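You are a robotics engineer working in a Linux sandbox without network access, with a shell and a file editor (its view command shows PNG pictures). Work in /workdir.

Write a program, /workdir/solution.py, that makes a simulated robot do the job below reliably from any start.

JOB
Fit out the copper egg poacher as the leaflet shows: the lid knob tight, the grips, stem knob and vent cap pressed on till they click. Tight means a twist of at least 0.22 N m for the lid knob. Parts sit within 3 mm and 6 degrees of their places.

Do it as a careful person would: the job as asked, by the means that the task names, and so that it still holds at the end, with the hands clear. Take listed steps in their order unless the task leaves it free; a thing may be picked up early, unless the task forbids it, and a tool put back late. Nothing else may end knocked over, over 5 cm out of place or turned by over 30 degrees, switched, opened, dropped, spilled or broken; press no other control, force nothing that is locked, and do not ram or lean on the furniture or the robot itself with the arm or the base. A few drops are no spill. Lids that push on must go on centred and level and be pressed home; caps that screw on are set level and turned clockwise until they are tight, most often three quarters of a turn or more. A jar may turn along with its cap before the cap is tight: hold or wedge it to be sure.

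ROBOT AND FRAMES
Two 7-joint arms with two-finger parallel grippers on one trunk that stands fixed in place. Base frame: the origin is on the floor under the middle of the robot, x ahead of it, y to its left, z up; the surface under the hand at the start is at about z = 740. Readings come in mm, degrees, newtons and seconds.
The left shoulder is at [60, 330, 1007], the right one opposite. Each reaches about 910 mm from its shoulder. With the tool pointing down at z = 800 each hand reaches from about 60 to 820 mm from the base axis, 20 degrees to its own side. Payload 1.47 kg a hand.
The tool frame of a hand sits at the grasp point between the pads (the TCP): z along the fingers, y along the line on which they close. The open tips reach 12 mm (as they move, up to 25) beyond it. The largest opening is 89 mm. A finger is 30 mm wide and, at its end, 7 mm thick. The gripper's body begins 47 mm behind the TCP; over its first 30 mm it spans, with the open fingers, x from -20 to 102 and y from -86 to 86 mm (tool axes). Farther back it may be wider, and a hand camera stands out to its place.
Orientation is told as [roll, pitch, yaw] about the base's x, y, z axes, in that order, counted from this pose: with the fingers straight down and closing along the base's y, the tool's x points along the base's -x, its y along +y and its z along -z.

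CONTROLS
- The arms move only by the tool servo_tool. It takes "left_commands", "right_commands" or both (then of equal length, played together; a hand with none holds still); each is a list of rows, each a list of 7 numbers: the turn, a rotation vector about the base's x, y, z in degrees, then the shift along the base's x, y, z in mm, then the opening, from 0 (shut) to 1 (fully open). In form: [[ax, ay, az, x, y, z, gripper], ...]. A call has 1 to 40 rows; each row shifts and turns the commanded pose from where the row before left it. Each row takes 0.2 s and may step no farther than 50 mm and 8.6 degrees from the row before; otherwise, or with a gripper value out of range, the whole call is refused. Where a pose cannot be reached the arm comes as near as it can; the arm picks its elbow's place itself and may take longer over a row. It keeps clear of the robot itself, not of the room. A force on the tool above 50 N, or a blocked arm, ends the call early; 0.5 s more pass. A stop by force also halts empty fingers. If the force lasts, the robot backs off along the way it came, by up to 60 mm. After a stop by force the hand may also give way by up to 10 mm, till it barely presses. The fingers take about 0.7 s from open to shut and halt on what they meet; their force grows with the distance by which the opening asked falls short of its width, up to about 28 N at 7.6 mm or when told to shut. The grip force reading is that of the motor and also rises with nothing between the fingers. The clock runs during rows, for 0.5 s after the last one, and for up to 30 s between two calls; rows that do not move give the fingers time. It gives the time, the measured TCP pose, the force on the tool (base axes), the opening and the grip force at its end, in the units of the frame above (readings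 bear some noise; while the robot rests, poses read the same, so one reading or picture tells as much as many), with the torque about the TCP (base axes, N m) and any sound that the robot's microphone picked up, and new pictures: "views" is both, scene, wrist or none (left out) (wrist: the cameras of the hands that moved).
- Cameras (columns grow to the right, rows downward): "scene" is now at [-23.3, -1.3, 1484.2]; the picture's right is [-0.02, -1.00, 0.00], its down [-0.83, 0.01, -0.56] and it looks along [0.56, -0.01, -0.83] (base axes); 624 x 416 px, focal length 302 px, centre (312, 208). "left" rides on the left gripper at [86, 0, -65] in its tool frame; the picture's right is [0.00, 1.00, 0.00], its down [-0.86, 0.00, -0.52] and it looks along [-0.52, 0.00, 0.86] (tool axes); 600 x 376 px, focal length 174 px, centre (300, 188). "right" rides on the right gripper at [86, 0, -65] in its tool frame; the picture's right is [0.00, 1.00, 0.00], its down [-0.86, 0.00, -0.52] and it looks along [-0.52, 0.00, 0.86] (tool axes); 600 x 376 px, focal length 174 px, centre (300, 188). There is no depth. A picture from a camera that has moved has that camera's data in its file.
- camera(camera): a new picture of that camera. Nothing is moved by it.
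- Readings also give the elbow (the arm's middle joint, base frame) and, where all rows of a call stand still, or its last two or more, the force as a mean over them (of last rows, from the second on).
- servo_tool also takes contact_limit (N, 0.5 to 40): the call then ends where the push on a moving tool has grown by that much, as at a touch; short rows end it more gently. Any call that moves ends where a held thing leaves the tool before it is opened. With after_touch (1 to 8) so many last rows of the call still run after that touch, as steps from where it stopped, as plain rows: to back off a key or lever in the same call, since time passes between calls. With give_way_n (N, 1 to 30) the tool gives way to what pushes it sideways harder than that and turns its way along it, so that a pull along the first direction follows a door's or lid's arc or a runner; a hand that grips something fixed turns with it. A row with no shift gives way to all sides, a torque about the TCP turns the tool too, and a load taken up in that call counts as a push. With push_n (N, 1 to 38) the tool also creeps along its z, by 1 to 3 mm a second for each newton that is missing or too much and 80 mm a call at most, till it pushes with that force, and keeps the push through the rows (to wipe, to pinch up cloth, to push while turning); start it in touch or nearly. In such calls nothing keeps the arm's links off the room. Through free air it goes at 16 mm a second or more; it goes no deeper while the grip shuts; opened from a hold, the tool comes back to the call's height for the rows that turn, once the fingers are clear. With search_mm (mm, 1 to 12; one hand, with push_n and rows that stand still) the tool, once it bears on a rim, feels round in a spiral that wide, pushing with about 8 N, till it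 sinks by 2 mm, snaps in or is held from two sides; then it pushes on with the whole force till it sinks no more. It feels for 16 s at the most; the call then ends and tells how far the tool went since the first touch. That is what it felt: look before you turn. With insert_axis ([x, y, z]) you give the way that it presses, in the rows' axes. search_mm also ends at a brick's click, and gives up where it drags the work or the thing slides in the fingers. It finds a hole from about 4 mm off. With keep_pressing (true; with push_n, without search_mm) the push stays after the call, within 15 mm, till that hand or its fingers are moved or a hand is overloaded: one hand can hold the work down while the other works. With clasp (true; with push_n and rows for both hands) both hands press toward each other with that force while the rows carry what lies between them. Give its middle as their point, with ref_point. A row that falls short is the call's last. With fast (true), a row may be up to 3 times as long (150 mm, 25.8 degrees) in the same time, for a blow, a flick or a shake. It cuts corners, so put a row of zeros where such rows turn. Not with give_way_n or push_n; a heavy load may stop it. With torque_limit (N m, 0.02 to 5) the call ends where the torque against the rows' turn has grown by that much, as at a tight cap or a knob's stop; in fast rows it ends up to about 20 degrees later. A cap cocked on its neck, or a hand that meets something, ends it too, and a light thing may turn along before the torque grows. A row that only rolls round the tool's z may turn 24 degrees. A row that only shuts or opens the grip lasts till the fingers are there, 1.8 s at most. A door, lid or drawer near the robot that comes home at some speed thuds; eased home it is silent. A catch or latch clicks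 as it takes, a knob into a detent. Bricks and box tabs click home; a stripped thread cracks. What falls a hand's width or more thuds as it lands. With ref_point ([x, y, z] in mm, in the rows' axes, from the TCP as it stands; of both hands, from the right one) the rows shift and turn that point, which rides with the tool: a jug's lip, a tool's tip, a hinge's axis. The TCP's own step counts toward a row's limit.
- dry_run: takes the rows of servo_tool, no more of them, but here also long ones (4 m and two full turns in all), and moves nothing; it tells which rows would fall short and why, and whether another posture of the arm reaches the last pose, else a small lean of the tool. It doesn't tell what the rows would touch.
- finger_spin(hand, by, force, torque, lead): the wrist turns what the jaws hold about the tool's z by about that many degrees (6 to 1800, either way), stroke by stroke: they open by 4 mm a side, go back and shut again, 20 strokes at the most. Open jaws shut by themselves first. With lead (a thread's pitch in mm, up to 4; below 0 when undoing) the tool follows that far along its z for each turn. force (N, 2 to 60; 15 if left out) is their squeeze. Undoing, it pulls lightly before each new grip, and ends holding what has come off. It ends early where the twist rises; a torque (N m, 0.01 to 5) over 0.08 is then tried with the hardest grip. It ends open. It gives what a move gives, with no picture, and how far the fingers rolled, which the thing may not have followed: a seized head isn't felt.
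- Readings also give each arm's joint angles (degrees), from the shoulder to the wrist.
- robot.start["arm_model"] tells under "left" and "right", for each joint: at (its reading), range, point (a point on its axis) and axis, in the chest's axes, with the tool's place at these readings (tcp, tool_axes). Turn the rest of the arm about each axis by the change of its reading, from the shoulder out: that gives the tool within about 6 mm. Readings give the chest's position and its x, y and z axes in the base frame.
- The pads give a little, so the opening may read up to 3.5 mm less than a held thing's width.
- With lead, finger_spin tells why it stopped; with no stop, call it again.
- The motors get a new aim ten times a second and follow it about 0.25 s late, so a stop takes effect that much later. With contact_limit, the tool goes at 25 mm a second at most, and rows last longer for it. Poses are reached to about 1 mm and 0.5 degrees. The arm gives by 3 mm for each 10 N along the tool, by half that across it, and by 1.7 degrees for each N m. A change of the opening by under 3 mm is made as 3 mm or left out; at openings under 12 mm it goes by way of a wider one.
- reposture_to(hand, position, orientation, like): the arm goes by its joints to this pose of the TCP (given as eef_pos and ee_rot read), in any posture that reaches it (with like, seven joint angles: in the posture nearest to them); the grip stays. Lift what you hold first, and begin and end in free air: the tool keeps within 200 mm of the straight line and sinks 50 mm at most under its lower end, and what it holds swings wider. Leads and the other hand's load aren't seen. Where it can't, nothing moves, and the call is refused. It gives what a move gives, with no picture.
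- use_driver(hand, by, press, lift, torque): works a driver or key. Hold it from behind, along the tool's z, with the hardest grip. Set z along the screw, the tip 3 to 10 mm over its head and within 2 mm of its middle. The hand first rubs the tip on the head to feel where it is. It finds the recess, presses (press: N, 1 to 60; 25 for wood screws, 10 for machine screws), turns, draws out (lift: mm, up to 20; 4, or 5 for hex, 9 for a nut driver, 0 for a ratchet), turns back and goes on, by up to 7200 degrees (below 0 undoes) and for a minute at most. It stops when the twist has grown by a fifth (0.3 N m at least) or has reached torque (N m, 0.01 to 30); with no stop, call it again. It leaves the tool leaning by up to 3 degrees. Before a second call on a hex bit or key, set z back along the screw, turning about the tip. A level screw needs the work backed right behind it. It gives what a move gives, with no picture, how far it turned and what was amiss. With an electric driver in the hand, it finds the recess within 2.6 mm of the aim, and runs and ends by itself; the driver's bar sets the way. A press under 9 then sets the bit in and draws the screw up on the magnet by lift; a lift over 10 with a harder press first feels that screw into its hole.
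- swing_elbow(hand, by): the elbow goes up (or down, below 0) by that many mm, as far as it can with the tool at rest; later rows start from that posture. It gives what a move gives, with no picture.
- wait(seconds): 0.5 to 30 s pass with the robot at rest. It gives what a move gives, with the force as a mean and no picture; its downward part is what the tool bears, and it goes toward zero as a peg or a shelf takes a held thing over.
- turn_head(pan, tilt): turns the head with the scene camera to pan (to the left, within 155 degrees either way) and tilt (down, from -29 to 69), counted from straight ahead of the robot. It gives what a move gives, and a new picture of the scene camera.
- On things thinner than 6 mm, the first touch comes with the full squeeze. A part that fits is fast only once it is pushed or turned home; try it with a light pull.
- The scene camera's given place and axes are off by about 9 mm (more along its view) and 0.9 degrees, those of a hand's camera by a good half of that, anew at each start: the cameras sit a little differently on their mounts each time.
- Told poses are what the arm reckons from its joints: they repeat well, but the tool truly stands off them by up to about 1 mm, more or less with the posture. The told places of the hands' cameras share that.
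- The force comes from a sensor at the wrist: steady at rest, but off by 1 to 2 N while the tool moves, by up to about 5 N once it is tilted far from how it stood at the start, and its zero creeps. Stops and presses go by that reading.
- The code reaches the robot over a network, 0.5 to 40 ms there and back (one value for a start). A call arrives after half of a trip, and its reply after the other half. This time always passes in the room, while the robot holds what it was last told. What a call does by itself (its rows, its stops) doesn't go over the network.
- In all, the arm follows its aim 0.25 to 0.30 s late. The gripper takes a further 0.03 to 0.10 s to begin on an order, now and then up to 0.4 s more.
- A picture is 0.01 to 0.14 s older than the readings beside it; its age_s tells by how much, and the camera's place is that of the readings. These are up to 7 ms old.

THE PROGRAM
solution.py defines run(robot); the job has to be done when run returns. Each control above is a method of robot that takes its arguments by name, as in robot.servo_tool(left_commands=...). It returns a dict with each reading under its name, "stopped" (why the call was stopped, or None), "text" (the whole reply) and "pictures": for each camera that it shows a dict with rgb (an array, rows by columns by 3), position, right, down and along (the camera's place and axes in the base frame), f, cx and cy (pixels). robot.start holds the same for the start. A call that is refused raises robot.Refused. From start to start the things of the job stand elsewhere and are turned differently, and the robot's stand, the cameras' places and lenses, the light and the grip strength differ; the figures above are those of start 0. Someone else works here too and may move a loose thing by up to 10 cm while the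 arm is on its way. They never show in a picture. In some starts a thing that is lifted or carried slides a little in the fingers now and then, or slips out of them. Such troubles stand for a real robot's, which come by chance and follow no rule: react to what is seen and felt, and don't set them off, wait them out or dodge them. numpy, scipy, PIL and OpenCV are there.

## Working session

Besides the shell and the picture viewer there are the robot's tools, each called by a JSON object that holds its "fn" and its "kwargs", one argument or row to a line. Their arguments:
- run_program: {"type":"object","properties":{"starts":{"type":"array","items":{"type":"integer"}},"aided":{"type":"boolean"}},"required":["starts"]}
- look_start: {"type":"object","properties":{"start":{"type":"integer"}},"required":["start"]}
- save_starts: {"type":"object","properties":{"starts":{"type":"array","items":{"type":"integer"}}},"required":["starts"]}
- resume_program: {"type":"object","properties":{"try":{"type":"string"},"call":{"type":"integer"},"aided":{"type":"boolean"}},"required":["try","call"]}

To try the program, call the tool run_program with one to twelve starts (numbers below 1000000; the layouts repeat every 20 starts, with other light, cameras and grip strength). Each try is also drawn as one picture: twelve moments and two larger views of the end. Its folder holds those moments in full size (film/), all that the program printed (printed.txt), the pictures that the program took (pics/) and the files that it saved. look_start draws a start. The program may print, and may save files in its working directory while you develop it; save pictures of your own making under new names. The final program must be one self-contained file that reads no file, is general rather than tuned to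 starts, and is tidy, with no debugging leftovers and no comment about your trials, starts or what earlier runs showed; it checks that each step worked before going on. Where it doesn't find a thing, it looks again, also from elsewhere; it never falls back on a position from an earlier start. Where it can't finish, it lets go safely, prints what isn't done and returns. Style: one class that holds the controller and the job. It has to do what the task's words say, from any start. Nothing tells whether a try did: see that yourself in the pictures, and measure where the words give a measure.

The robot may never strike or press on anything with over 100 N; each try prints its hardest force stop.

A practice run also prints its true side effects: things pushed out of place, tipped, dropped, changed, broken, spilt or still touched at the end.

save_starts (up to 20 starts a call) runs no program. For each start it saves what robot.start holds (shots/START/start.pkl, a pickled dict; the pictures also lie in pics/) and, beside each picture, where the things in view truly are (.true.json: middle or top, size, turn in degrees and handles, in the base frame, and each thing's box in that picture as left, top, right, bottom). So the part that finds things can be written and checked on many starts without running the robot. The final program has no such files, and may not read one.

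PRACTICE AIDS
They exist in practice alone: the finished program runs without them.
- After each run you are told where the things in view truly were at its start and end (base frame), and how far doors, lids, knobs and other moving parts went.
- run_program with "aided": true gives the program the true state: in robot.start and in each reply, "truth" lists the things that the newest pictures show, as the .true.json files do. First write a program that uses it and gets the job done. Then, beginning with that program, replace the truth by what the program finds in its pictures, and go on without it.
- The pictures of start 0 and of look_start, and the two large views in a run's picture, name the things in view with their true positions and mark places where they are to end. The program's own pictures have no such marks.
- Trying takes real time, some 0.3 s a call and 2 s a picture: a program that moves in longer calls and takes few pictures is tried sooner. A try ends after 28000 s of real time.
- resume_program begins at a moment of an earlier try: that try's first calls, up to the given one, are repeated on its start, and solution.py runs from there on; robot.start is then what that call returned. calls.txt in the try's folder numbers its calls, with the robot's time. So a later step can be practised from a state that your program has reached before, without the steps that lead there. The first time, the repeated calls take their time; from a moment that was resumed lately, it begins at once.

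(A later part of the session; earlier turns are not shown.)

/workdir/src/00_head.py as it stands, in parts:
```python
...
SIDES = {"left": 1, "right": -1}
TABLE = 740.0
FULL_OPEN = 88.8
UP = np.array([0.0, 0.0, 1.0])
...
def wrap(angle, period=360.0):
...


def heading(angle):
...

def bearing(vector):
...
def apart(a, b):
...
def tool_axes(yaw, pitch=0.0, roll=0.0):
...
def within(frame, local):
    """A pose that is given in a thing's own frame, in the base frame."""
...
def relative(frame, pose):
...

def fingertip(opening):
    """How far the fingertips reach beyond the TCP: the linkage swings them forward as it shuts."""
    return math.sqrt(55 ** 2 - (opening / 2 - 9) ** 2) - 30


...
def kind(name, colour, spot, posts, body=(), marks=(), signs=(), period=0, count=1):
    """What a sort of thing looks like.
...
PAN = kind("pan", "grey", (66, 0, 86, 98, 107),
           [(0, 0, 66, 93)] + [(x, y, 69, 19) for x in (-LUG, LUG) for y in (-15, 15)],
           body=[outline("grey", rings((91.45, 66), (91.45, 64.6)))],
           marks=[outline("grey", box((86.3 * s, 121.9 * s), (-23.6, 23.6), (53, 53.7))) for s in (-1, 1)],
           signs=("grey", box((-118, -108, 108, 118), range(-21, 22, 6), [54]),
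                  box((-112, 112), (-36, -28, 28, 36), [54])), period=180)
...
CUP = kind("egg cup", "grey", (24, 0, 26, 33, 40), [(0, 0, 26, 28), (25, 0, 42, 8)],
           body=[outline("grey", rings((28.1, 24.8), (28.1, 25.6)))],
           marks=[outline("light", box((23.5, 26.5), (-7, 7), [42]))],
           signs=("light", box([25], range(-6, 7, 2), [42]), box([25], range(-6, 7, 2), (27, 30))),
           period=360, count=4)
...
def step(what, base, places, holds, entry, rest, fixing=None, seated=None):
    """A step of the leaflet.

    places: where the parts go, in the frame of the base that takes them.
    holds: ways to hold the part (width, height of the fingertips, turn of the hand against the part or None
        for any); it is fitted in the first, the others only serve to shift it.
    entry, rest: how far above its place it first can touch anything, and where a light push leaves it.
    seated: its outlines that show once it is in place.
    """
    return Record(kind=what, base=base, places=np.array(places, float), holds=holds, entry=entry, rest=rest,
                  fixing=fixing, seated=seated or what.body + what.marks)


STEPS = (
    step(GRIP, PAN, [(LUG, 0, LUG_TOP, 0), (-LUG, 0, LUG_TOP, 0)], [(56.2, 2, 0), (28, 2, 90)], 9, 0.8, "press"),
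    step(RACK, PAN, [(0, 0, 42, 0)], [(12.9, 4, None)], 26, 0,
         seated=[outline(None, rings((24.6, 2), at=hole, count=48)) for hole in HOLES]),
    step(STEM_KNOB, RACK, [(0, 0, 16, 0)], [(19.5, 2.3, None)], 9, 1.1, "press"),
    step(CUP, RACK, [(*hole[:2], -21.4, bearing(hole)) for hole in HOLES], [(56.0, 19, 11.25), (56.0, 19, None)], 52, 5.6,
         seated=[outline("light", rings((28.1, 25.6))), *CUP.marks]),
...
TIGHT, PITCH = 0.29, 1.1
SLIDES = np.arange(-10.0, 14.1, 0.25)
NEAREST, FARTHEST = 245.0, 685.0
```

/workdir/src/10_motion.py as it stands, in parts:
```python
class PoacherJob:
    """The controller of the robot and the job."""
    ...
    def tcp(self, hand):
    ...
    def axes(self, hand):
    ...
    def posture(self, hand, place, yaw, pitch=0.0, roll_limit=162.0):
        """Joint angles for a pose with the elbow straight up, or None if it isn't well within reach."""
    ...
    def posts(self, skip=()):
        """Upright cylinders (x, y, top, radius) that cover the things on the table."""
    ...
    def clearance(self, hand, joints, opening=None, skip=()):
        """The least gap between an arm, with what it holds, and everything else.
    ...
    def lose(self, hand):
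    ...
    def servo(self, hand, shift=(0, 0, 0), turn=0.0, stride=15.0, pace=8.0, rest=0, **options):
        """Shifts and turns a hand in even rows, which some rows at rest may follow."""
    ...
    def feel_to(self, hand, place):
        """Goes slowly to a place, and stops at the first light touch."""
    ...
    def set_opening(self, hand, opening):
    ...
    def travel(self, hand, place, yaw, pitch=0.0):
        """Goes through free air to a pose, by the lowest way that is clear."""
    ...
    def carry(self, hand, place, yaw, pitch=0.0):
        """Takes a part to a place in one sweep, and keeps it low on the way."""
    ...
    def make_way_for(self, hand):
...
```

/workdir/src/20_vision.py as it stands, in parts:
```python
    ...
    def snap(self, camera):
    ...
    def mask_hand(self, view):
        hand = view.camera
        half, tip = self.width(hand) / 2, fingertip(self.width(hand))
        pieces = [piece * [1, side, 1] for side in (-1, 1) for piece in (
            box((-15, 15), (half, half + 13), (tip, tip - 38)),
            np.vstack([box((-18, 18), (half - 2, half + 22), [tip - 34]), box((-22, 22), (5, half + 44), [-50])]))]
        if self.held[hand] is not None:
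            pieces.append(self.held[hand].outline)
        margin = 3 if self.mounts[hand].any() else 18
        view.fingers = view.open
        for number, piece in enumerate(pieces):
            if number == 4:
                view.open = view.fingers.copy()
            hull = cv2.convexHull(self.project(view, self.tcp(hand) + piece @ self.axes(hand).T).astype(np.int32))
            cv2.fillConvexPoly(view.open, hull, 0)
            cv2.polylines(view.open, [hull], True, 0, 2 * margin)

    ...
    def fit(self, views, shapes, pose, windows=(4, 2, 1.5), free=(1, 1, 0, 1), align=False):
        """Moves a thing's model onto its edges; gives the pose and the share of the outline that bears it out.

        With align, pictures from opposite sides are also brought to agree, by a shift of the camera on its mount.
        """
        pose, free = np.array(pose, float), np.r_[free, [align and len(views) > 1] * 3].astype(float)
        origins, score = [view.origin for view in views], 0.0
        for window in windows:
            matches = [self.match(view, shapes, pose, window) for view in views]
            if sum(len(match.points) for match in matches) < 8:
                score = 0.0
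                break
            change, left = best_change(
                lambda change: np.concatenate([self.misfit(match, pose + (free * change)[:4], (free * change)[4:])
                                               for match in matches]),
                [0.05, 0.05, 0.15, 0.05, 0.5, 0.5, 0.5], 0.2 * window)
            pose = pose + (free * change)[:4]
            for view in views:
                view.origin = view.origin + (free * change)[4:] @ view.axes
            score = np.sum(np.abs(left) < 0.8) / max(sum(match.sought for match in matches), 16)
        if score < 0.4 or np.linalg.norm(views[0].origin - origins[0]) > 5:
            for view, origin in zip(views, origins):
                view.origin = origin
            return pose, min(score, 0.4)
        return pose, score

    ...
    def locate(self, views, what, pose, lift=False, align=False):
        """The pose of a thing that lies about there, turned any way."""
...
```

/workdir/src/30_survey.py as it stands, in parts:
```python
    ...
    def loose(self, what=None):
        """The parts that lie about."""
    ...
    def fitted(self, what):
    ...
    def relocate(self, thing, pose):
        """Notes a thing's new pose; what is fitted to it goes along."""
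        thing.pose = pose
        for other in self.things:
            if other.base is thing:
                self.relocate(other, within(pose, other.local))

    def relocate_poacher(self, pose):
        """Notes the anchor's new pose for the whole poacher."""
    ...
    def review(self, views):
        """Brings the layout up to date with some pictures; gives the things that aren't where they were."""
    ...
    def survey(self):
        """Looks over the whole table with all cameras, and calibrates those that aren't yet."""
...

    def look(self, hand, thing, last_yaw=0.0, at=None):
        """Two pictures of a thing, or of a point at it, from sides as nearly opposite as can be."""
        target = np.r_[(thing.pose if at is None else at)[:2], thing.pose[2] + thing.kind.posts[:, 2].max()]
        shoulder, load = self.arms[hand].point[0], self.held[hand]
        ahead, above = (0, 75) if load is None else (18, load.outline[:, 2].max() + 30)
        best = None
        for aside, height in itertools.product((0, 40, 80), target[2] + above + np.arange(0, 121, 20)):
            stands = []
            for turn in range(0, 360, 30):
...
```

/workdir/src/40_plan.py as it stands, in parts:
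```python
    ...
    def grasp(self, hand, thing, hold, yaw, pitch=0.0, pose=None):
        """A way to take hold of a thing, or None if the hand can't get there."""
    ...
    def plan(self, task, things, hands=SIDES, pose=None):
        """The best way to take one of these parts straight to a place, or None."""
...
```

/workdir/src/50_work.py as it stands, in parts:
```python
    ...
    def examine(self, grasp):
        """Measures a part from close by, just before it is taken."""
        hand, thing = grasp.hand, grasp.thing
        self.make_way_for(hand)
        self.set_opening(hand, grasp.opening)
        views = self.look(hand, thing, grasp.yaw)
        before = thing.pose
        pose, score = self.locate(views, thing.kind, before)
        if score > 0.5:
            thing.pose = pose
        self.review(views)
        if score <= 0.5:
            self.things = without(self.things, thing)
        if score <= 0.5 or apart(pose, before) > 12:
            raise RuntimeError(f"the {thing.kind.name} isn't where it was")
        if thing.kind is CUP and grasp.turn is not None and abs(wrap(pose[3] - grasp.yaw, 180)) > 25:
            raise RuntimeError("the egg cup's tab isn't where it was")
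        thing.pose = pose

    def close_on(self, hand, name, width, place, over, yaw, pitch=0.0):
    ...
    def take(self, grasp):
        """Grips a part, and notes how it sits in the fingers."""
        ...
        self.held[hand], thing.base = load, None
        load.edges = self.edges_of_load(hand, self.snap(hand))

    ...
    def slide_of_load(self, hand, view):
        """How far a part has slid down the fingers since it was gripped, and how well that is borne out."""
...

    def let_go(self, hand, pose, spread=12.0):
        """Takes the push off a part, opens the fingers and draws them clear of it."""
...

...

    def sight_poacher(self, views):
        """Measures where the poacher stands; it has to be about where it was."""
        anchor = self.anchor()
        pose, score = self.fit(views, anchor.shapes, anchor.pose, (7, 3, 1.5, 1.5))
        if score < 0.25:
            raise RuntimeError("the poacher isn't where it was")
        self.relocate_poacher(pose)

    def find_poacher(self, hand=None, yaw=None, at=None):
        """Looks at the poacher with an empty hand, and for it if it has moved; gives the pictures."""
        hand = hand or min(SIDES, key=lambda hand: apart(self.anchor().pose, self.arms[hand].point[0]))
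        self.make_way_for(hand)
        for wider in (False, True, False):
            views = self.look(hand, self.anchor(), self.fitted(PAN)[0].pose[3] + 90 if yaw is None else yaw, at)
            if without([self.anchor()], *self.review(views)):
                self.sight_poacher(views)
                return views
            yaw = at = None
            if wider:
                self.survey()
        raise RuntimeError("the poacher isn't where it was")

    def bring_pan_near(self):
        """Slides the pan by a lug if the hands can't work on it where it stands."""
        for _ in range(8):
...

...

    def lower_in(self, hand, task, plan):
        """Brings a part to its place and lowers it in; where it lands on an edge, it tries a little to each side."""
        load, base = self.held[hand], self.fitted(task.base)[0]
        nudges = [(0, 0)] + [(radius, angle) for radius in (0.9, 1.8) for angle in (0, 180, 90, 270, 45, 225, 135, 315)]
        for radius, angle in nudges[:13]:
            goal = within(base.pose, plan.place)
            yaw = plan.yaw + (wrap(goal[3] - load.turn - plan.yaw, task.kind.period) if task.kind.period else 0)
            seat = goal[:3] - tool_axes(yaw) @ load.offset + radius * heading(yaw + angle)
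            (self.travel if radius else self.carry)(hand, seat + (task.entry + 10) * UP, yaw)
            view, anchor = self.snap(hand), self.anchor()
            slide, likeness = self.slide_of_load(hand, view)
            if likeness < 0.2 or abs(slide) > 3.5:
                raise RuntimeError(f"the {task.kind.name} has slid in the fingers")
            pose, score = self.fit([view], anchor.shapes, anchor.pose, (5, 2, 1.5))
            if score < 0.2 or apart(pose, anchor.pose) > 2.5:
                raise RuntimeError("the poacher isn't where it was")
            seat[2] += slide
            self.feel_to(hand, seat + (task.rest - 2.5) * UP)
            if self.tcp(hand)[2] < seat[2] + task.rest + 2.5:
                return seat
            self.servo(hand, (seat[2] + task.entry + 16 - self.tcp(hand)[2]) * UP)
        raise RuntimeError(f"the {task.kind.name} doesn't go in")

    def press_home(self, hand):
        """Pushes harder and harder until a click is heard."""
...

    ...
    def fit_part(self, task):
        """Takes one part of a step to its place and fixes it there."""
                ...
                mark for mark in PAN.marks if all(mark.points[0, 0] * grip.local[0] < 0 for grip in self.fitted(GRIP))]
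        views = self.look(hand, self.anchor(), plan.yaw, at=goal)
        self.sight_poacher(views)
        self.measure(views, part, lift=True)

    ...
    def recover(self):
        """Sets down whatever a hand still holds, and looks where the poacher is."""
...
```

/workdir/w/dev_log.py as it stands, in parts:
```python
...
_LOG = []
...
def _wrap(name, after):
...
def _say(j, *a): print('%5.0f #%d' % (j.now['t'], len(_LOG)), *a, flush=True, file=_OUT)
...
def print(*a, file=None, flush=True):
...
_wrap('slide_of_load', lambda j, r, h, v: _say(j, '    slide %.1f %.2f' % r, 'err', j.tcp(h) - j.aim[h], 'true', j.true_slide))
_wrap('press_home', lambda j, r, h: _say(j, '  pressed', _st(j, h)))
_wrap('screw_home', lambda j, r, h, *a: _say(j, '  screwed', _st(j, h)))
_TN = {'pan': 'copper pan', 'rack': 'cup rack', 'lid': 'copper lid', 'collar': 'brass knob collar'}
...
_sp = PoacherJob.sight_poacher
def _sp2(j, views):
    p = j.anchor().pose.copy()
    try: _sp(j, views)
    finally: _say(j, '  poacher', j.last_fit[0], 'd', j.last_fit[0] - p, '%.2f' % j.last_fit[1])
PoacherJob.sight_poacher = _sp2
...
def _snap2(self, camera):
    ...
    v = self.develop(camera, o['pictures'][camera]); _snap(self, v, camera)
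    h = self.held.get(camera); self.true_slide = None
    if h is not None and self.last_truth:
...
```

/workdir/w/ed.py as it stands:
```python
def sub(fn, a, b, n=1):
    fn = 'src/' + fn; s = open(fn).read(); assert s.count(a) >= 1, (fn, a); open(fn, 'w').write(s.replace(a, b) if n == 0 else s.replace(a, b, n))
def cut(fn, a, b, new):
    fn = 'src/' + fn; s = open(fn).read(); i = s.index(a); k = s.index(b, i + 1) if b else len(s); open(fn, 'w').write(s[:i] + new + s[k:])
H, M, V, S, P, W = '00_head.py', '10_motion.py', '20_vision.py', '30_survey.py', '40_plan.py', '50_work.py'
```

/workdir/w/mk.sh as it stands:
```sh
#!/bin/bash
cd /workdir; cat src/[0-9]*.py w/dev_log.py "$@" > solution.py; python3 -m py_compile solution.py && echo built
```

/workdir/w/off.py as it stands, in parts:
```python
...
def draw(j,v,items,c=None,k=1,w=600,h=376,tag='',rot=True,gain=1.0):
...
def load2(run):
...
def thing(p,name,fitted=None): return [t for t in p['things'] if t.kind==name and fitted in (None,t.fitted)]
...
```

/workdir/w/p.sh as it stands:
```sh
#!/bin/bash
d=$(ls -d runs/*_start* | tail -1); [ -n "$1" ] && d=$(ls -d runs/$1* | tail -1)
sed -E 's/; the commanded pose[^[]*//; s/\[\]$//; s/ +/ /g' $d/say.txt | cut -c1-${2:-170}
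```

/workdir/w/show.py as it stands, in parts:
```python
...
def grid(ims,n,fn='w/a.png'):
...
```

```bash
cd /workdir; python3 - <<'E'
exec(open('w/ed.py').read())
sub(V,'[0.05, 0.05, 0.15, 0.05, 0.5, 0.5, 0.5]','[0.05, 0.05, 0.15, 0.05, 0.5, 0.5, 1.0]')
sub(V,'origins[0]) > 5:','origins[0]) > 7:')
sub(W,'pose, score = self.locate(views, thing.kind, before)','pose, score = self.locate(views, thing.kind, before, align=True)')
sub(W,'''        if thing.kind is CUP and grasp.turn is not None and abs(wrap(pose[3] - grasp.yaw, 180)) > 25:
            raise RuntimeError("the egg cup's tab isn't where it was")
        thing.pose = pose
''','''        thing.pose = pose
''')
cut(W,'    def sight_poacher(','    def bring_pan_near(','''    def sight_poacher(self, views):
        """Measures where the poacher stands; tells whether it is about where it was."""
        anchor = self.anchor()
        pose, score = self.fit(views, anchor.shapes, anchor.pose, (7, 3, 1.5, 1.5), align=True)
        if score > 0.4:
            self.relocate_poacher(pose)
        return score > 0.4

    def find_poacher(self, hand=None, yaw=None, at=None):
        """Looks at the poacher with an empty hand, and for it if it has moved; gives the pictures."""
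        hand = hand or min(SIDES, key=lambda hand: apart(self.anchor().pose, self.arms[hand].point[0]))
        self.make_way_for(hand)
        for wider in (False, False, True, False):
            views = self.look(hand, self.anchor(), self.fitted(PAN)[0].pose[3] + 90 if yaw is None else yaw, at)
            found = self.sight_poacher(views)
            self.review(views)
            if found:
                return views
            yaw = at = None
            if wider:
                self.survey()
        raise RuntimeError("the poacher isn't where it was")

''')
cut(W,'    def lower_in(','    def press_home(','''    def lower_in(self, hand, task, plan):
        """Brings a part to its place and lowers it in; where it lands on an edge, it feels round for the way."""
        load, anchor = self.held[hand], self.anchor()
        goal = within(self.fitted(task.base)[0].pose, plan.place)
        yaw = plan.yaw + (wrap(goal[3] - load.turn - plan.yaw, task.kind.period) if task.kind.period else 0)
        seat = goal[:3] - tool_axes(yaw) @ load.offset
        self.carry(hand, seat + (task.entry + 10) * UP, yaw)
        view = self.snap(hand)
        slide, likeness = self.slide_of_load(hand, view)
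        if likeness < 0.2 or abs(slide) > 3.5:
            raise RuntimeError(f"the {task.kind.name} has slid in the fingers")
        pose, score = self.fit([view], anchor.shapes, anchor.pose, (5, 2, 1.5))
        if score < 0.2 or apart(within(pose, relative(anchor.pose, goal)), goal) > 4:
            raise RuntimeError("the poacher isn't where it was")
        seat[2] += slide
        self.feel_to(hand, seat + (task.rest - 2.5) * UP)
        if self.tcp(hand)[2] > seat[2] + task.rest + task.slack:
            self.servo(hand, rest=2, push_n=8, search_mm=3)
        if self.tcp(hand)[2] > seat[2] + task.rest + task.slack:
            raise RuntimeError(f"the {task.kind.name} doesn't go in")
        return seat

''')
sub(H,'''rest=rest,
''','''rest=rest,
                  slack=8.0 if what is CUP else 3.5,
''')
sub(W,'''        views = self.look(hand, self.anchor(), plan.yaw, at=goal)
        self.sight_poacher(views)
''','''        views = self.find_poacher(hand, plan.yaw, goal)
''')
s=open('w/dev_log.py').read()
s=s.replace('''    try: _sp(j, views)
''','''    try: return _sp(j, views)
''')
s=s.replace("_wrap('press_home',","""_sv = PoacherJob.servo
def _sv2(j, h, *a, **k):
    if 'search_mm' not in k: return _sv(j, h, *a, **k)
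    p = j.tcp(h); r = _sv(j, h, *a, **k); _say(j, '    SEARCH', j.tcp(h) - p, np.array(j.now[h + '_wrist_force']), r, [l[:150] for l in j.now['text'].splitlines() if 'felt' in l or 'sank' in l or 'search' in l]); return r
PoacherJob.servo = _sv2
_wrap('press_home',""")
open('w/dev_log.py','w').write(s)
E
cat > w/dev_x.py <<'E'

_rng = np.random.default_rng(1)
_carry = PoacherJob.carry
def _carry2(j, hand, place, yaw, pitch=0.0):
    d = 1.8 * heading(_rng.uniform(0, 360)); _say(j, '    offset', d)
    return _carry(j, hand, place + d, yaw, pitch)
PoacherJob.carry = _carry2
E
w/mk.sh w/dev_x.py
```

```text
built
```

{"fn": "run_program", "kwargs": {
  "starts": [3,4],
  "aided": true
}}

```text
start 3: the program ran to its end; ended at 478 s after 215 calls; force stops 0; side effects: pan stem is still touched; picture: runs/036_start3/film.png
truly, at the start (base frame, mm): copper pan middle [475.0, 31.0, 773.0], turned -169.0 degrees; cup rack middle [531.0, 399.0, 752.0], turned 78.0 degrees; egg cup middle [490.0, 555.0, 761.0], turned -37.0 degrees; egg cup middle [309.0, 297.0, 761.0], turned 13.0 degrees; egg cup middle [291.0, 403.0, 761.0], turned 97.0 degrees; egg cup middle [384.0, 212.0, 761.0], turned 23.0 degrees; copper lid middle [495.0, -298.0, 762.0], turned 50.0 degrees; brass knob collar middle [316.0, -270.0, 744.0], turned 96.0 degrees; side grip middle [295.0, 84.0, 747.0], turned -28.0 degrees; side grip middle [285.0, -12.0, 747.0], turned -173.0 degrees; stem knob middle [376.0, 324.0, 747.0], turned 152.0 degrees; lid knob middle [298.0, -349.0, 753.0], turned -95.0 degrees; vent cap middle [588.0, -141.0, 747.0], turned 58.0 degrees
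truly, at the end (base frame, mm): copper pan middle [478.0, 34.0, 773.0], turned -170.0 degrees; cup rack middle [479.0, 32.0, 794.0], turned 11.0 degrees; egg cup middle [490.0, 555.0, 761.0], turned -37.0 degrees; egg cup middle [309.0, 297.0, 761.0], turned 13.0 degrees; egg cup middle [291.0, 403.0, 761.0], turned 97.0 degrees; egg cup middle [384.0, 212.0, 761.0], turned 23.0 degrees; copper lid middle [495.0, -298.0, 762.0], turned 50.0 degrees; brass knob collar middle [316.0, -270.0, 744.0], turned 96.0 degrees; side grip middle [588.0, 54.0, 802.0], turned 12.0 degrees; side grip middle [368.0, 13.0, 802.0], turned -171.0 degrees; stem knob middle [477.0, 31.0, 823.0], turned 102.0 degrees; lid knob middle [298.0, -349.0, 753.0], turned -95.0 degrees; leaflet middle [785.0, 95.0, 873.0], turned -90.0 degrees
setback: the stem knob has slid in the fingers
setback: the stem knob has slid in the fingers
setback: the stem knob has slid in the fingers
setback: the stem knob has slid in the fingers
setback: the stem knob has slid in the fingers
Traceback (most recent call last):
  File "solution.py", line 1367, in fit_part
    seat = self.lower_in(hand, task, plan)
  File "solution.py", line 1434, in g
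    r = f(self, *a, **k); after(self, r, *a, **k); return r
  File "solution.py", line 1290, in lower_in
    raise RuntimeError(f"the {task
cpu 64

start 4: the program ran to its end; ended at 962 s after 412 calls; force stops 0; side effects: none; picture: runs/036_start4/film.png
truly, at the start (base frame, mm): copper pan middle [438.0, 90.0, 773.0], turned -83.0 degrees; cup rack middle [504.0, 347.0, 752.0], turned 78.0 degrees; egg cup middle [260.0, 481.0, 761.0], turned -19.0 degrees; egg cup middle [250.0, 394.0, 761.0], turned -7.0 degrees; egg cup middle [305.0, 578.0, 761.0], turned 100.0 degrees; egg cup middle [354.0, 333.0, 761.0], turned 104.0 degrees; copper lid middle [468.0, -185.0, 762.0], turned 157.0 degrees; brass knob collar middle [289.0, -150.0, 744.0], turned -89.0 degrees; side grip middle [252.0, 257.0, 747.0], turned -164.0 degrees; side grip middle [272.0, 154.0, 747.0], turned 165.0 degrees; stem knob middle [321.0, 263.0, 747.0], turned 117.0 degrees; lid knob middle [317.0, -377.0, 753.0], turned 93.0 degrees; vent cap middle [224.0, -232.0, 747.0], turned 39.0 degrees; leaflet middle [727.0, 92.0, 873.0], turned -88.0 degrees
truly, at the end (base frame, mm): copper pan middle [433.0, 90.0, 773.0], turned -84.0 degrees; copper lid middle [434.0, 89.0, 822.0], turned -85.0 degrees; brass knob collar middle [433.0, 89.0, 828.0], turned 163.0 degrees; side grip middle [444.0, -22.0, 802.0], turned 95.0 degrees; side grip middle [421.0, 201.0, 802.0], turned -83.0 degrees; lid knob middle [434.0, 89.0, 846.0], turned 143.0 degrees; vent cap middle [437.0, 48.0, 831.0], turned 43.0 degrees
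setback: the rack doesn't go in
setback: the left hand missed the rack
setback: the rack isn't where it was
cpu 102
```

```bash
cd /workdir; for k in 3 4; do w/p.sh 036_start$k 260 | grep -E "==|SEARCH| in \[|setback|!|sits egg" | sed -E 's/ call [0-9]+//; s/ j3.*//; s/^ *//'; done
```

```text
64 #15 == side grip
129 #21 SEARCH [ 2.6 -2.6 -6.9] [2.8 1.7 5.3] None 
129 #21 in [ 2.28 -2.9 1.05] F [2.8 1.7 5.3]
145 #23 == side grip
179 #29 ! stopped in row 3 (left hand): it sank and bears again, or is held from two sides[] [584.6, 54.4, 820.1]
182 #29 SEARCH [-0.7 0.8 -5.8] [0. 0. 0.4] stopped in row 3 (left hand): it sank and bears again, or is held from two sides['stopped in row 3 (left hand): it sank and bears again, or is held from two sides; the commanded pose is now the measured one']
182 #29 in [-0.3 -0.08 1.65] F [0. 0. 0.4]
201 #31 == rack
241 #37 in [ 1.37 -0.85 0.25] F [ 0.1 0. -0.1]
251 #39 == stem knob
setback: the stem knob has slid in the fingers
284 #45 == recover None
301 #47 == stem knob
setback: the stem knob has slid in the fingers
332 #53 == recover None
350 #55 == stem knob
setback: the stem knob has slid in the fingers
381 #61 == recover None
398 #63 == stem knob
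setback: the stem knob has slid in the fingers
429 #69 == recover None
447 #71 == stem knob
setback: the stem knob has slid in the fingers
66 #15 == side grip
128 #21 SEARCH [-1. -0.6 -6.1] [ 1.7 -1.7 6.8] None 
128 #21 in [-1.13 -1.4 1.25] F [ 1.7 -1.7 6.8]
144 #23 == side grip
183 #29 ! stopped in row 3 (right hand): it sank and bears again, or is held from two sides[] [443.7, -21.6, 819.6]
186 #29 SEARCH [ 0.7 1.7 -6.7] [-0.6 -0.6 1.3] stopped in row 3 (right hand): it sank and bears again, or is held from two sides['stopped in row 3 (right hand): it sank and bears again, or is held from two sides; the commanded pose is now the measured one']
186 #29 in [1.04 1.39 0.75] F [-0.6 -0.6 1.3]
203 #31 == rack
244 #37 ! stopped in row 3 (left hand): it sank and bears again, or is held from two sides[] [433.7, 88.9, 822.9]
246 #37 SEARCH [-0.5 -1.4 -9.1] [-1.1 -0.2 0.9] stopped in row 3 (left hand): it sank and bears again, or is held from two sides['stopped in row 3 (left hand): it sank and bears again, or is held from two sides; the commanded pose is now the measured one']
setback: the rack doesn't go in
246 #37 == recover None
265 #39 == rack
setback: the left hand missed the rack
296 #43 == recover None
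305 #45 == rack
setback: the rack isn't where it was
324 #49 == recover None
333 #51 == rack
370 #57 in [-0.52 -1. 0.65] F [-0.1 -0.2 0.3]
380 #59 == stem knob
419 #65 in [-0.12 0.69 1.45] F [0.1 0.1 0.8]
432 #67 == egg cup
470 #73 in [0.86 0.48 7.15] F [-0.4 0.3 0.8]
481 #75 sits egg cup [-0.1 1.2 1.6 -3.6] 0.72 true [ 0.6 0.3 0.4 -3. ]
481 #75 == egg cup
521 #81 in [0.88 1.09 6.8 ] F [0. 0. 0.9]
531 #83 sits egg cup [ 1.2 -0.4 1.9 0.2] 0.31 true [ 1.3 -0.7 0.4 0. ]
531 #83 == egg cup
571 #89 in [ 0.19 -1.18 7.25] F [0. 0.1 0.9]
582 #91 sits egg cup [-0.6 -0.7 1.5 -5.6] 0.70 true [-0.6 -0.3 0.4 -6. ]
582 #91 == egg cup
645 #100 in [-0.37 0.06 6.85] F [-0.4 -0.3 0.4]
655 #102 sits egg cup [ 0.7 -1. 0.2 -1.9] 0.51 true [ 0.6 -0.5 0.4 -4. ]
655 #102 == lid
696 #108 in [ 0.53 -0.62 0.15] F [-0.1 0.5 -2.4]
708 #110 == collar
744 #116 in [-0.73 -0.24 0.3 ] F [-0.2 0.5 0.1]
756 #118 == lid knob
794 #124 in [0.49 0.03 4.25] F [-0.9 0.2 0.2]
905 #126 == vent cap
946 #132 in [-0.37 0.06 1.9 ] F [-0.3 0.1 1.1]
```

```bash
cd /workdir; export OMP_NUM_THREADS=1 OPENBLAS_NUM_THREADS=1; w/p.sh 036_start3 | grep " slide "; w/p.sh 036_start4 | sed -n '/== rack/,/== stem/p' | grep -v poacher | head -20; python3 - <<'E'
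exec(open('w/off.py').read())
j,L=load2('036_start4'); last=None
for i,p in enumerate(L):
    if p['held'] and p['held']['kind']=='egg cup':
        tcp=np.array(p['state'][p['cam']+'_eef_pos']); yaw=p['state'][p['cam']+'_ee_rot'][2]
        c=min([t for t in p['truth'] if t['name']=='egg cup'],key=lambda t:np.linalg.norm(np.array(t['centre'])-tcp+[0,0,20]))
        print('%d z%.0f in-hand %.0f (thought %.0f) w%.1f'%(i,tcp[2],wrap(c['yaw']-yaw,180),wrap(p['held']['turn'],180),p['state'][p['cam']+'_grip_width']))
print(c)
j,L=load2('036_start3'); ims=[]
for i in (43,44,51,52):
    p=L[i]; v=view(j,p); ims.append(draw(j,v,[],j.tcp(p['cam'])+j.axes(p['cam'])@p['held']['offset'],4,320,300))
j,L=load2('036_start4')
for i in (70,71,72,73):
    p=L[i]; v=view(j,p); ims.append(draw(j,v,[],j.tcp(p['cam'])-[0,0,25+50*(i in(70,73))],2.4,320,300))
grid(ims,4)
E
```

```text
 107 #21 slide 0.2 0.83 err [-0.12 0.14 1.5 ] true 0.5
 175 #29 slide -0.2 0.71 err [-0.22 0.27 1.2 ] true 0.2
 235 #37 slide -0.2 0.64 err [-0.24 -0.47 0.7 ] true 0.7
 284 #45 slide 10.0 0.30 err [-0.41 -0.13 0.1 ] true 0.1
 332 #53 slide -4.0 0.31 err [ 0.23 -0. -0.3 ] true 0.7
 381 #61 slide -3.8 0.29 err [-0.05 0.17 -0.7 ] true 0.3
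 429 #69 slide -5.0 0.25 err [ 0.55 -0.29 -0.4 ] true 0.6
 478 #77 slide -5.5 0.47 err [ 0.16 -0.63 -0.6 ] true 0.4
 203 #31 == rack call 87
 237 #36 took rack left [504.09 347.7 740. 77.6 ] yaw 210 pitch 0 off [-0.14 0. 29.3 ] w 12.9
 237 #36 offset [1.11 1.42 0. ]
 240 #37 slide -0.5 0.58 err [ 0.22 -0.01 0.9 ] true 0.9
 244 #37 ! stopped in row 3 (left hand): it sank and bears again, or is held from two sides[] [433.7, 88.9, 822.9]
 246 #37 SEARCH [-0.5 -1.4 -9.1] [-1.1 -0.2 0.9] stopped in row 3 (left hand): it sank and bears again, or is held from two sides['stopped in row 3 (left hand): it sank a
setback: the rack doesn't go in
 246 #37 == recover call 105 None
 246 #37 offset [ 1.71 -0.57 0. ]
 256 #37 set down [500. 440. 740. 437.7]
 265 #39 == rack call 113
setback: the left hand missed the rack
 296 #43 == recover call 126 None
 305 #45 == rack call 130
setback: the rack isn't where it was
 324 #49 == recover call 138 None
 333 #51 == rack call 142
 360 #56 took rack left [410.34 449.22 740. 78.42] yaw 210 pitch 0 off [-0.19 -0. 29.3 ] w 12.9
 360 #56 offset [-0.68 1.67 0. ]
 364 #57 slide -0.8 0.54 err [-0.44 0.04 0.3 ] true 0.3
71 z780 in-hand -12 (thought -11) w55.0
72 z862 in-hand -12 (thought -11) w55.0
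79 z780 in-hand -11 (thought -11) w55.0
80 z862 in-hand -10 (thought -11) w55.0
87 z779 in-hand -13 (thought -11) w54.2
88 z862 in-hand -13 (thought -11) w54.2
93 z783 in-hand -15 (thought -11) w53.8
98 z780 in-hand -12 (thought -11) w55.0
99 z861 in-hand -11 (thought -11) w55.0
{'name': 'egg cup', 'centre': [397.0, 118.0, 842.0], 'size': [56.0, 56.0, 42.0], 'yaw': 140.0, 'tilt': 0, 'foot_top_z': [821.0, 864.0]}
```

View /workdir/w/a.png

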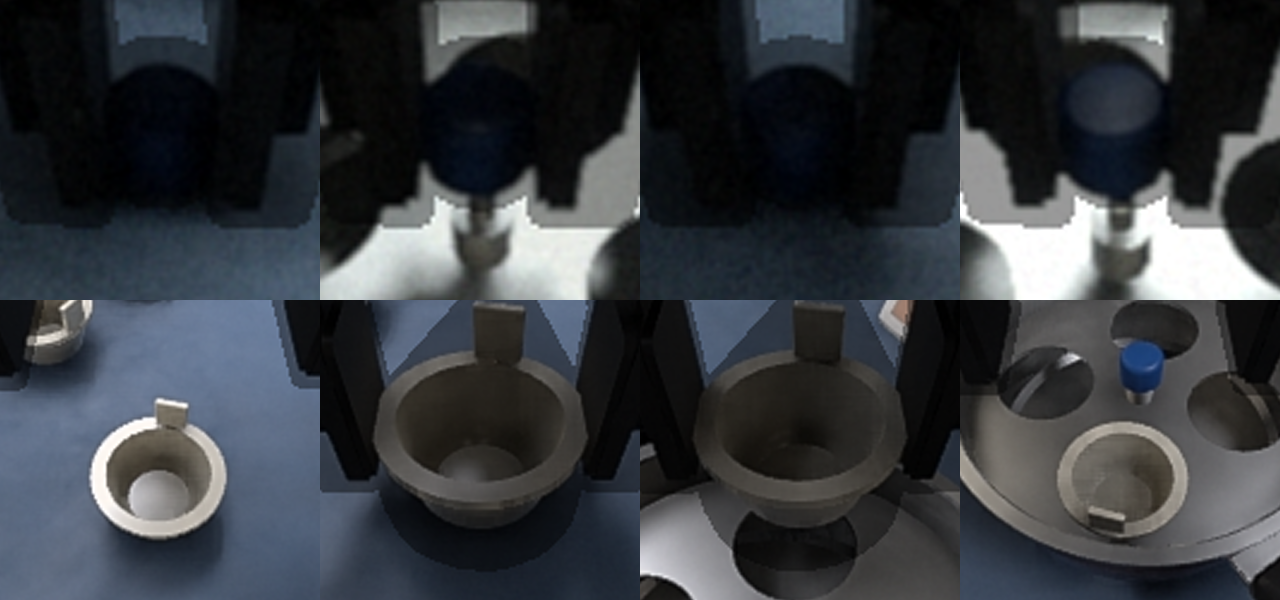

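```bash
cd /workdir; python3 - <<'E'
exec(open('w/ed.py').read())
cut(W,'''        load.edges = self.edges_of_load''','    def let_go(','\n')
sub(H,'SLIDES = np.arange(-10.0, 14.1, 0.25)\n','')
sub(H,'[(56.0, 19, 11.25), (56.0, 19, None)]','[(55.0, 19, 11.25), (55.5, 19, None)]')
sub(V,'''        view.fingers = view.open
        for number, piece in enumerate(pieces):
            if number == 4:
                view.open = view.fingers.copy()
''','''        for piece in pieces:
''')
cut(W,'''        view = self.snap(hand)
        slide, likeness''','    def press_home(','''        pose, score = self.fit([self.snap(hand)], anchor.shapes, anchor.pose, (5, 2, 1.5))
        if score < 0.2 or apart(within(pose, relative(anchor.pose, goal)), goal) > 4:
            raise RuntimeError("the poacher isn't where it was")
        for searches_left in (2, 1, 0):
            self.feel_to(hand, np.r_[self.aim[hand][:2] if searches_left < 2 else seat[:2], seat[2] + task.rest - 2.5])
            if searches_left and self.tcp(hand)[2] > seat[2] + task.rest + task.slack:
                self.servo(hand, rest=2, push_n=8, search_mm=3)
            if self.tcp(hand)[2] < seat[2] + task.rest + task.slack:
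                return seat
        raise RuntimeError(f"the {task.kind.name} doesn't go in")

''')
cut(S,'    def look(',None,'''    def stands(self, hand, target, last_yaw):
        """Sets of poses from which a hand's camera looks at a point from near by, the nearest sets first."""
        shoulder = self.arms[hand].point[0]
        for aside, above in itertools.product((0, 40, 80), range(75, 200, 20)):
            stands = []
            for turn in range(0, 360, 30):
                yaw, reach = last_yaw + turn, apart(target, shoulder)
                reach = np.clip(reach + np.clip((NEAREST + FARTHEST) / 2 - reach, -aside, aside), NEAREST, FARTHEST)
                place = np.r_[(shoulder + reach * heading(bearing(target - shoulder)))[:2], target[2] + above]
                ray = (target - place + 86 * heading(yaw)) / (above + 65)
                joints = self.posture(hand, place, yaw, roll_limit=170)
                if (joints is not None and -0.05 < ray @ heading(yaw) < 0.8 and abs(ray @ heading(yaw + 90)) < 0.8
                        and self.clearance(hand, joints) > 14):
                    stands.append(Record(place=place, yaw=yaw, ray=ray, roll=joints[6], detour=abs(wrap(turn)),
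                                         cost=above / 400 + aside / 150))
            yield stands
            if len(stands) > 8:
                return

    def look(self, hand, target, last_yaw=0.0, count=2):
        """Pictures of a point from sides as far apart as can be."""
        def merit(chosen):
            spread = min(np.linalg.norm(a.ray - b.ray) for a, b in itertools.combinations(chosen, 2))
            return spread - chosen[0].cost - min(stand.detour for stand in chosen) / 600

        choices = [chosen for stands in self.stands(hand, target, last_yaw)
                   for chosen in itertools.combinations(stands, min(count, max(len(stands), 2)))]
        if not choices:
            raise RuntimeError(f"the {hand} hand can't get a look at {np.round(target)}")
        chosen = sorted(max(choices, key=merit), key=lambda stand: stand.roll)
        views = []
        for stand in chosen[::1 if chosen[0].detour > chosen[-1].detour else -1]:
            self.travel(hand, stand.place, stand.yaw)
            views.append(self.snap(hand))
        return views
''')
sub(W,'views = self.look(hand, thing, grasp.yaw)','views = self.look(hand, top_of(thing), grasp.yaw)')
sub(W,'''            views = self.look(hand, self.anchor(), self.fitted(PAN)[0].pose[3] + 90 if yaw is None else yaw, at)
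''','''            top = top_of(self.anchor())
            views = self.look(hand, top if at is None else np.r_[at[:2], top[2]],
                              self.fitted(PAN)[0].pose[3] + 90 if yaw is None else yaw)
''')
sub(H,'def fingertip(','''def top_of(thing):
    return thing.pose[:3] + thing.kind.posts[:, 2].max() * UP


def fingertip(''')
s=open('w/dev_log.py').read()
import re
s=re.sub(r"_wrap\('slide_of_load'.*\n","",s)
s=s[:s.index("    h = self.held.get(camera); self.true_slide")]+s[s.index("    return v\nPoacherJob.snap"):]
open('w/dev_log.py','w').write(s)
E
cat > w/dev_x.py <<'E'

_rng = None
_play = PoacherJob.play
_DROP = [None]
def _play2(j, hand, moves, **o):
    if _DROP[0] is None or j.held[hand] is None or o or np.abs(moves[:, :2]).sum() < 40: return _play(j, hand, moves, **o)
    path = j.aim[hand] + np.cumsum(moves[:, :3], 0); left = np.linalg.norm(path[:, :2] - path[-1, :2], axis=1)
    want = _rng.uniform(*_DROP[0]); k = max(1, int(np.argmin(np.abs(left - want))) - 1); _DROP[0] = None
    w = j.held[hand].width
    rows = [[0., 0., t, x, y, z, 0. if i < k else min(1., (w + 14) / FULL_OPEN)] for i, (x, y, z, t) in enumerate(moves.tolist())][:k + 3]
    j.now = j.robot.servo_tool(**{hand + '_commands': rows}); j.aim[hand] = j.tcp(hand); j.opening[hand] = w + 14
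    j.lose(hand)
PoacherJob.play = _play2
def _drop(j, task, span):
    _DROP[0] = span; before = [t.pose for t in j.loose(task.kind)]
    try: j.fit_part(task); return
    except RuntimeError as e:
        if j.fallen is None: print('other', e); return
    f, j.fallen = j.fallen, None; hand = f.hand
    j.servo(hand, 50 * UP); j.set_opening(hand, FULL_OPEN); first = len(_LOG)
    j.look(hand, np.r_[f.near[:2], 830], count=4)
    c = [t for p in _LOG[first:] for t in p['truth'] if t['name'] == _TN.get(f.kind.name, f.kind.name)
         and all(np.linalg.norm(np.array(t['centre']) - x.pose[:3] - [0, 0, x.kind.posts[:, 2].max() / 2]) > 8 for x in j.things if x.kind is f.kind)]
    t = min(c, key=lambda t: apart(t['centre'], f.near), default=None)
    print('DROP', f.kind.name, first, f.near, t and (t['centre'], t['tilt']))
    _LOG[first]['drop'] = dict(kind=f.kind.name, near=f.near, true=t)
    if t:
        j.things.append(Record(kind=kind('junk', 'red', (0, 0, 1, 2, 3), [(0, 0, t['foot_top_z'][1] - TABLE, max(t['size'][:2]) / 2)]), pose=np.r_[t['centre'][:2], TABLE, 0], base=j.fitted(PAN)[0], local=None, shapes=[]))
        j.things[-1].local = relative(j.fitted(PAN)[0].pose, j.things[-1].pose)
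        hand = min(SIDES, key=lambda h: abs(apart(t['centre'], j.arms[h].point[0]) - 465)); j.make_way_for(hand); j.set_opening(hand, FULL_OPEN)
        j.look(hand, np.r_[t['centre'][:2], t['foot_top_z'][1]], count=4)
def _work(j):
    global _rng
    seed = int(j.tcp('left')[0] * 10) + _SEED; _rng = np.random.default_rng(seed)
    j.survey(); G, R, K, C, L, CO, LK, VC = STEPS
    on, far = (15, 95), (110, 200)
    todo = {'A': [(G, 0), (G, (20, 90)), (R, 0), (K, on), (C, 0), (C, on), (C, far), (C, (40, 130)), (VC, far), (LK, far)],
            'B': [(G, 0), (G, 0), (C, (100, 130)), (L, 0), (CO, on), (LK, on), (VC, on)],
            'C': [(G, 0), (G, 0), (R, (20, 150))], 'D': [(G, 0), (G, 0), (L, (20, 150))]}[_PLAN(seed)]
    for task, span in todo:
        for _ in range(3):
            try:
                if task.base is not PAN and not j.fitted(task.base): task = Record(**{**vars(task), 'base': PAN, 'places': np.array([[0, 0, 62., 0]])})
                _drop(j, task, span) if span else j.fit_part(task); break
            except (RuntimeError, j.robot.Refused) as e:
                print('setback', e); _DROP[0] = None; j.fallen = None
                try: j.recover()
                except RuntimeError as e: print('recover', e)
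PoacherJob.work = _work
_SEED = 0
_PLAN = lambda seed: 'A'
E
w/mk.sh w/dev_x.py
```

```text
built
```

{"fn": "run_program", "kwargs": {
  "starts": [10,11,12,13],
  "aided": true
}}

```text
start 10: the program ran to its end; ended at 422 s after 214 calls; force stops 0; side effects: none; picture: runs/037_start10/film.png
truly, at the start (base frame, mm): copper pan middle [401.0, 31.0, 773.0], turned -92.0 degrees; cup rack middle [509.0, 451.0, 752.0], turned 82.0 degrees; egg cup middle [243.0, 115.0, 761.0], turned 155.0 degrees; egg cup middle [341.0, 368.0, 761.0], turned 140.0 degrees; egg cup middle [557.0, 283.0, 761.0], turned -78.0 degrees; egg cup middle [322.0, 238.0, 761.0], turned -79.0 degrees; copper lid middle [530.0, -343.0, 762.0], turned -44.0 degrees; brass knob collar middle [464.0, -136.0, 744.0], turned 179.0 degrees; side grip middle [243.0, 342.0, 747.0], turned 64.0 degrees; side grip middle [336.0, -414.0, 747.0], turned -16.0 degrees; stem knob middle [552.0, 134.0, 747.0], turned -172.0 degrees; lid knob middle [236.0, -216.0, 753.0], turned -174.0 degrees; vent cap middle [211.0, -323.0, 747.0], turned -19.0 degrees; leaflet middle [742.0, 26.0, 873.0], turned -92.0 degrees
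truly, at the end (base frame, mm): copper pan middle [400.0, 31.0, 773.0], turned -91.0 degrees; cup rack middle [453.0, 195.0, 782.0], turned 21.0 degrees; egg cup middle [243.0, 115.0, 761.0], turned 155.0 degrees; egg cup middle [399.0, 32.0, 765.0], turned 78.0 degrees; egg cup middle [557.0, 283.0, 761.0], turned -78.0 degrees; egg cup middle [322.0, 238.0, 761.0], turned -79.0 degrees; copper lid middle [530.0, -343.0, 762.0], turned -44.0 degrees; brass knob collar middle [464.0, -136.0, 744.0], turned 179.0 degrees; side grip middle [243.0, 342.0, 747.0], turned 64.0 degrees; side grip middle [399.0, -81.0, 802.0], turned 88.0 degrees; stem knob middle [522.0, 122.0, 750.0], turned -169.0 degrees; lid knob middle [236.0, -216.0, 753.0], turned -174.0 degrees; vent cap middle [211.0, -323.0, 747.0], turned -19.0 degrees; leaflet middle [742.0, 26.0, 873.0], turned -92.0 degrees; stitched buffing mop middle [580.0, -740.0, 1111.0], turned 170.0 degrees
other there is no clear way for the right hand
setback the rack slipped out of the left hand
setback no rack is to be seen
setback no rack is to be seen
DROP stem knob 70 [434.5  47.9 844.5] ([522.0, 122.0, 750.0], 85)
Traceback (most recent call last):
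  File "solution.py", line 1190, in shift
    plan = self.plan_shift(things, keep_out=keep_out)
  File "solution.py", line 1079, in plan_shift
    landing = self.landing(grasp, pose[3] - grasp.yaw, pose, keep_out, onward=keep_out is None)
  File "solution.py", line
cpu 71

start 11: the program ran to its end; ended at 616 s after 313 calls; force stops 0; side effects: none; picture: runs/037_start11/film.png
truly, at the start (base frame, mm): copper pan middle [406.0, -80.0, 773.0], turned -92.0 degrees; cup rack middle [478.0, 219.0, 752.0], turned -98.0 degrees; egg cup middle [249.0, -116.0, 761.0], turned 82.0 degrees; egg cup middle [282.0, 205.0, 761.0], turned 12.0 degrees; egg cup middle [308.0, 359.0, 761.0], turned 111.0 degrees; egg cup middle [322.0, 110.0, 761.0], turned 64.0 degrees; copper lid middle [586.0, -415.0, 762.0], turned 75.0 degrees; brass knob collar middle [363.0, -264.0, 744.0], turned 13.0 degrees; side grip middle [263.0, 16.0, 747.0], turned -78.0 degrees; side grip middle [553.0, -195.0, 747.0], turned 1.0 degrees; stem knob middle [213.0, 290.0, 747.0], turned -175.0 degrees; lid knob middle [258.0, -187.0, 753.0], turned -83.0 degrees; vent cap middle [395.0, -383.0, 747.0], turned 84.0 degrees; leaflet middle [701.0, 18.0, 873.0], turned -90.0 degrees
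truly, at the end (base frame, mm): copper pan middle [406.0, -80.0, 773.0], turned -91.0 degrees; cup rack middle [406.0, -81.0, 794.0], turned -91.0 degrees; egg cup middle [246.0, -36.0, 761.0], turned 81.0 degrees; egg cup middle [406.0, 30.0, 820.0], turned -37.0 degrees; egg cup middle [440.0, -47.0, 782.0], turned 40.0 degrees; egg cup middle [293.0, 87.0, 761.0], turned 67.0 degrees; copper lid middle [586.0, -415.0, 762.0], turned 75.0 degrees; brass knob collar middle [363.0, -264.0, 744.0], turned 13.0 degrees; side grip middle [404.0, -192.0, 802.0], turned -91.0 degrees; side grip middle [553.0, -195.0, 747.0], turned 0.0 degrees; stem knob middle [322.0, -22.0, 750.0], turned 131.0 degrees; lid knob middle [264.0, -183.0, 753.0], turned -83.0 degrees
DROP side grip 24 [ 499.  -249.9  780.8] ([553.0, -195.0, 747.0], 0)
DROP stem knob 43 [405.9 -81.  844.3] ([322.0, -22.0, 750.0], 85)
DROP egg cup 62 [433.1 -79.3 856.8] ([406.0, 30.0, 820.0], 36)
DROP egg cup 74 [316.3  48.3 886.7] ([293.0, 87.0, 761.0], 0)
other the right hand missed the egg cup
DROP vent cap 90 [ 454.1 -136.7  844.6] ([475.0, -183.0, 747.0], 0)
DROP lid knob 102 [ 342.5 -125.9  850.5] ([264.0, -183.0, 753.0], 0)
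cpu 81

start 12: the program ran to its end; ended at 606 s after 299 calls; force stops 0; side effects: none; picture: runs/037_start12/film.png
truly, at the start (base frame, mm): copper pan middle [465.0, 30.0, 773.0], turned -90.0 degrees; cup rack middle [588.0, 306.0, 752.0], turned -97.0 degrees; egg cup middle [390.0, 545.0, 761.0], turned 141.0 degrees; egg cup middle [419.0, 232.0, 761.0], turned 8.0 degrees; egg cup middle [308.0, 423.0, 761.0], turned -58.0 degrees; egg cup middle [606.0, 87.0, 761.0], turned -60.0 degrees; copper lid middle [524.0, -301.0, 762.0], turned -78.0 degrees; brass knob collar middle [405.0, -459.0, 744.0], turned 154.0 degrees; side grip middle [324.0, 12.0, 747.0], turned 97.0 degrees; side grip middle [280.0, -190.0, 747.0], turned 153.0 degrees; stem knob middle [394.0, 395.0, 747.0], turned 56.0 degrees; lid knob middle [300.0, -51.0, 753.0], turned 177.0 degrees; vent cap middle [340.0, -190.0, 747.0], turned 166.0 degrees
truly, at the end (base frame, mm): copper pan middle [465.0, 30.0, 773.0], turned -89.0 degrees; cup rack middle [464.0, 28.0, 794.0], turned -89.0 degrees; egg cup middle [447.0, 232.0, 765.0], turned -52.0 degrees; egg cup middle [431.0, -6.0, 782.0], turned -139.0 degrees; egg cup middle [606.0, 87.0, 761.0], turned -60.0 degrees; copper lid middle [524.0, -301.0, 762.0], turned -78.0 degrees; brass knob collar middle [405.0, -459.0, 744.0], turned 154.0 degrees; side grip middle [328.0, 10.0, 747.0], turned 93.0 degrees; side grip middle [466.0, -82.0, 802.0], turned 90.0 degrees; lid knob middle [248.0, -20.0, 753.0], turned -59.0 degrees
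DROP side grip 24 [305.2  32.6 836.5] ([328.0, 10.0, 747.0], 0)
DROP stem knob 43 [456.7  64.5 844.6] ([472.0, 130.0, 747.0], 180)
DROP egg cup 62 [510.8  99.8 860.6] ([521.0, 190.0, 761.0], 0)
other the egg cup is hard to get at
DROP egg cup 78 [450.6 181.5 859.6] ([447.0, 232.0, 765.0], 69)
DROP vent cap 90 [396.5 -62.8 845. ] ([342.0, -133.0, 747.0], 86)
DROP lid knob 102 [381.8 -22.9 850.9] ([248.0, -20.0, 753.0], 180)
cpu 69

start 13: the program ran to its end; ended at 637 s after 322 calls; force stops 0; side effects: none; picture: runs/037_start13/film.png
truly, at the start (base frame, mm): copper pan middle [565.0, -20.0, 773.0], turned -90.0 degrees; cup rack middle [723.0, 330.0, 752.0], turned 164.0 degrees; egg cup middle [398.0, 159.0, 761.0], turned -12.0 degrees; egg cup middle [519.0, 339.0, 761.0], turned -1.0 degrees; egg cup middle [423.0, 420.0, 761.0], turned 15.0 degrees; egg cup middle [560.0, 178.0, 761.0], turned 46.0 degrees; copper lid middle [576.0, -376.0, 762.0], turned -89.0 degrees; brass knob collar middle [467.0, -199.0, 744.0], turned -91.0 degrees; side grip middle [369.0, -38.0, 747.0], turned -174.0 degrees; side grip middle [403.0, 32.0, 747.0], turned 68.0 degrees; stem knob middle [459.0, 229.0, 747.0], turned -137.0 degrees; lid knob middle [436.0, -33.0, 753.0], turned -78.0 degrees; vent cap middle [545.0, -183.0, 747.0], turned -148.0 degrees
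truly, at the end (base frame, mm): copper pan middle [562.0, -21.0, 773.0], turned -91.0 degrees; cup rack middle [563.0, -21.0, 794.0], turned 89.0 degrees; egg cup middle [459.0, 36.0, 754.0], turned 10.0 degrees; egg cup middle [643.0, 134.0, 761.0], turned 31.0 degrees; egg cup middle [597.0, -56.0, 782.0], turned -48.0 degrees; egg cup middle [491.0, 118.0, 765.0], turned -151.0 degrees; copper lid middle [576.0, -376.0, 762.0], turned -89.0 degrees; brass knob collar middle [467.0, -199.0, 744.0], turned -91.0 degrees; side grip middle [565.0, 91.0, 802.0], turned -91.0 degrees; side grip middle [398.0, 28.0, 747.0], turned 59.0 degrees; stem knob middle [530.0, 109.0, 747.0], turned -156.0 degrees; lid knob middle [435.0, -30.0, 753.0], turned -79.0 degrees; vent cap middle [545.0, -182.0, 747.0], turned -149.0 degrees; leaflet middle [863.0, -106.0, 873.0], turned -105.0 degrees
DROP side grip 24 [380.4  50.3 781.6] ([400.0, 30.0, 747.0], 0)
DROP stem knob 43 [558.3  15.3 845.1] ([530.0, 109.0, 747.0], 0)
DROP egg cup 62 [599.6  11.8 862. ] ([487.0, 106.0, 765.0], 69)
DROP egg cup 74 [514.3  78.3 859.8] ([491.0, 118.0, 765.0], 69)
DROP egg cup 86 [616.2  45.  860.2] ([643.0, 134.0, 761.0], 0)
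DROP vent cap 98 [ 545.9 -183.   847.7] ([545.0, -182.0, 747.0], 0)
DROP lid knob 110 [468.5 -26.5 851.4] ([435.0, -30.0, 753.0], 0)
cpu 77
```

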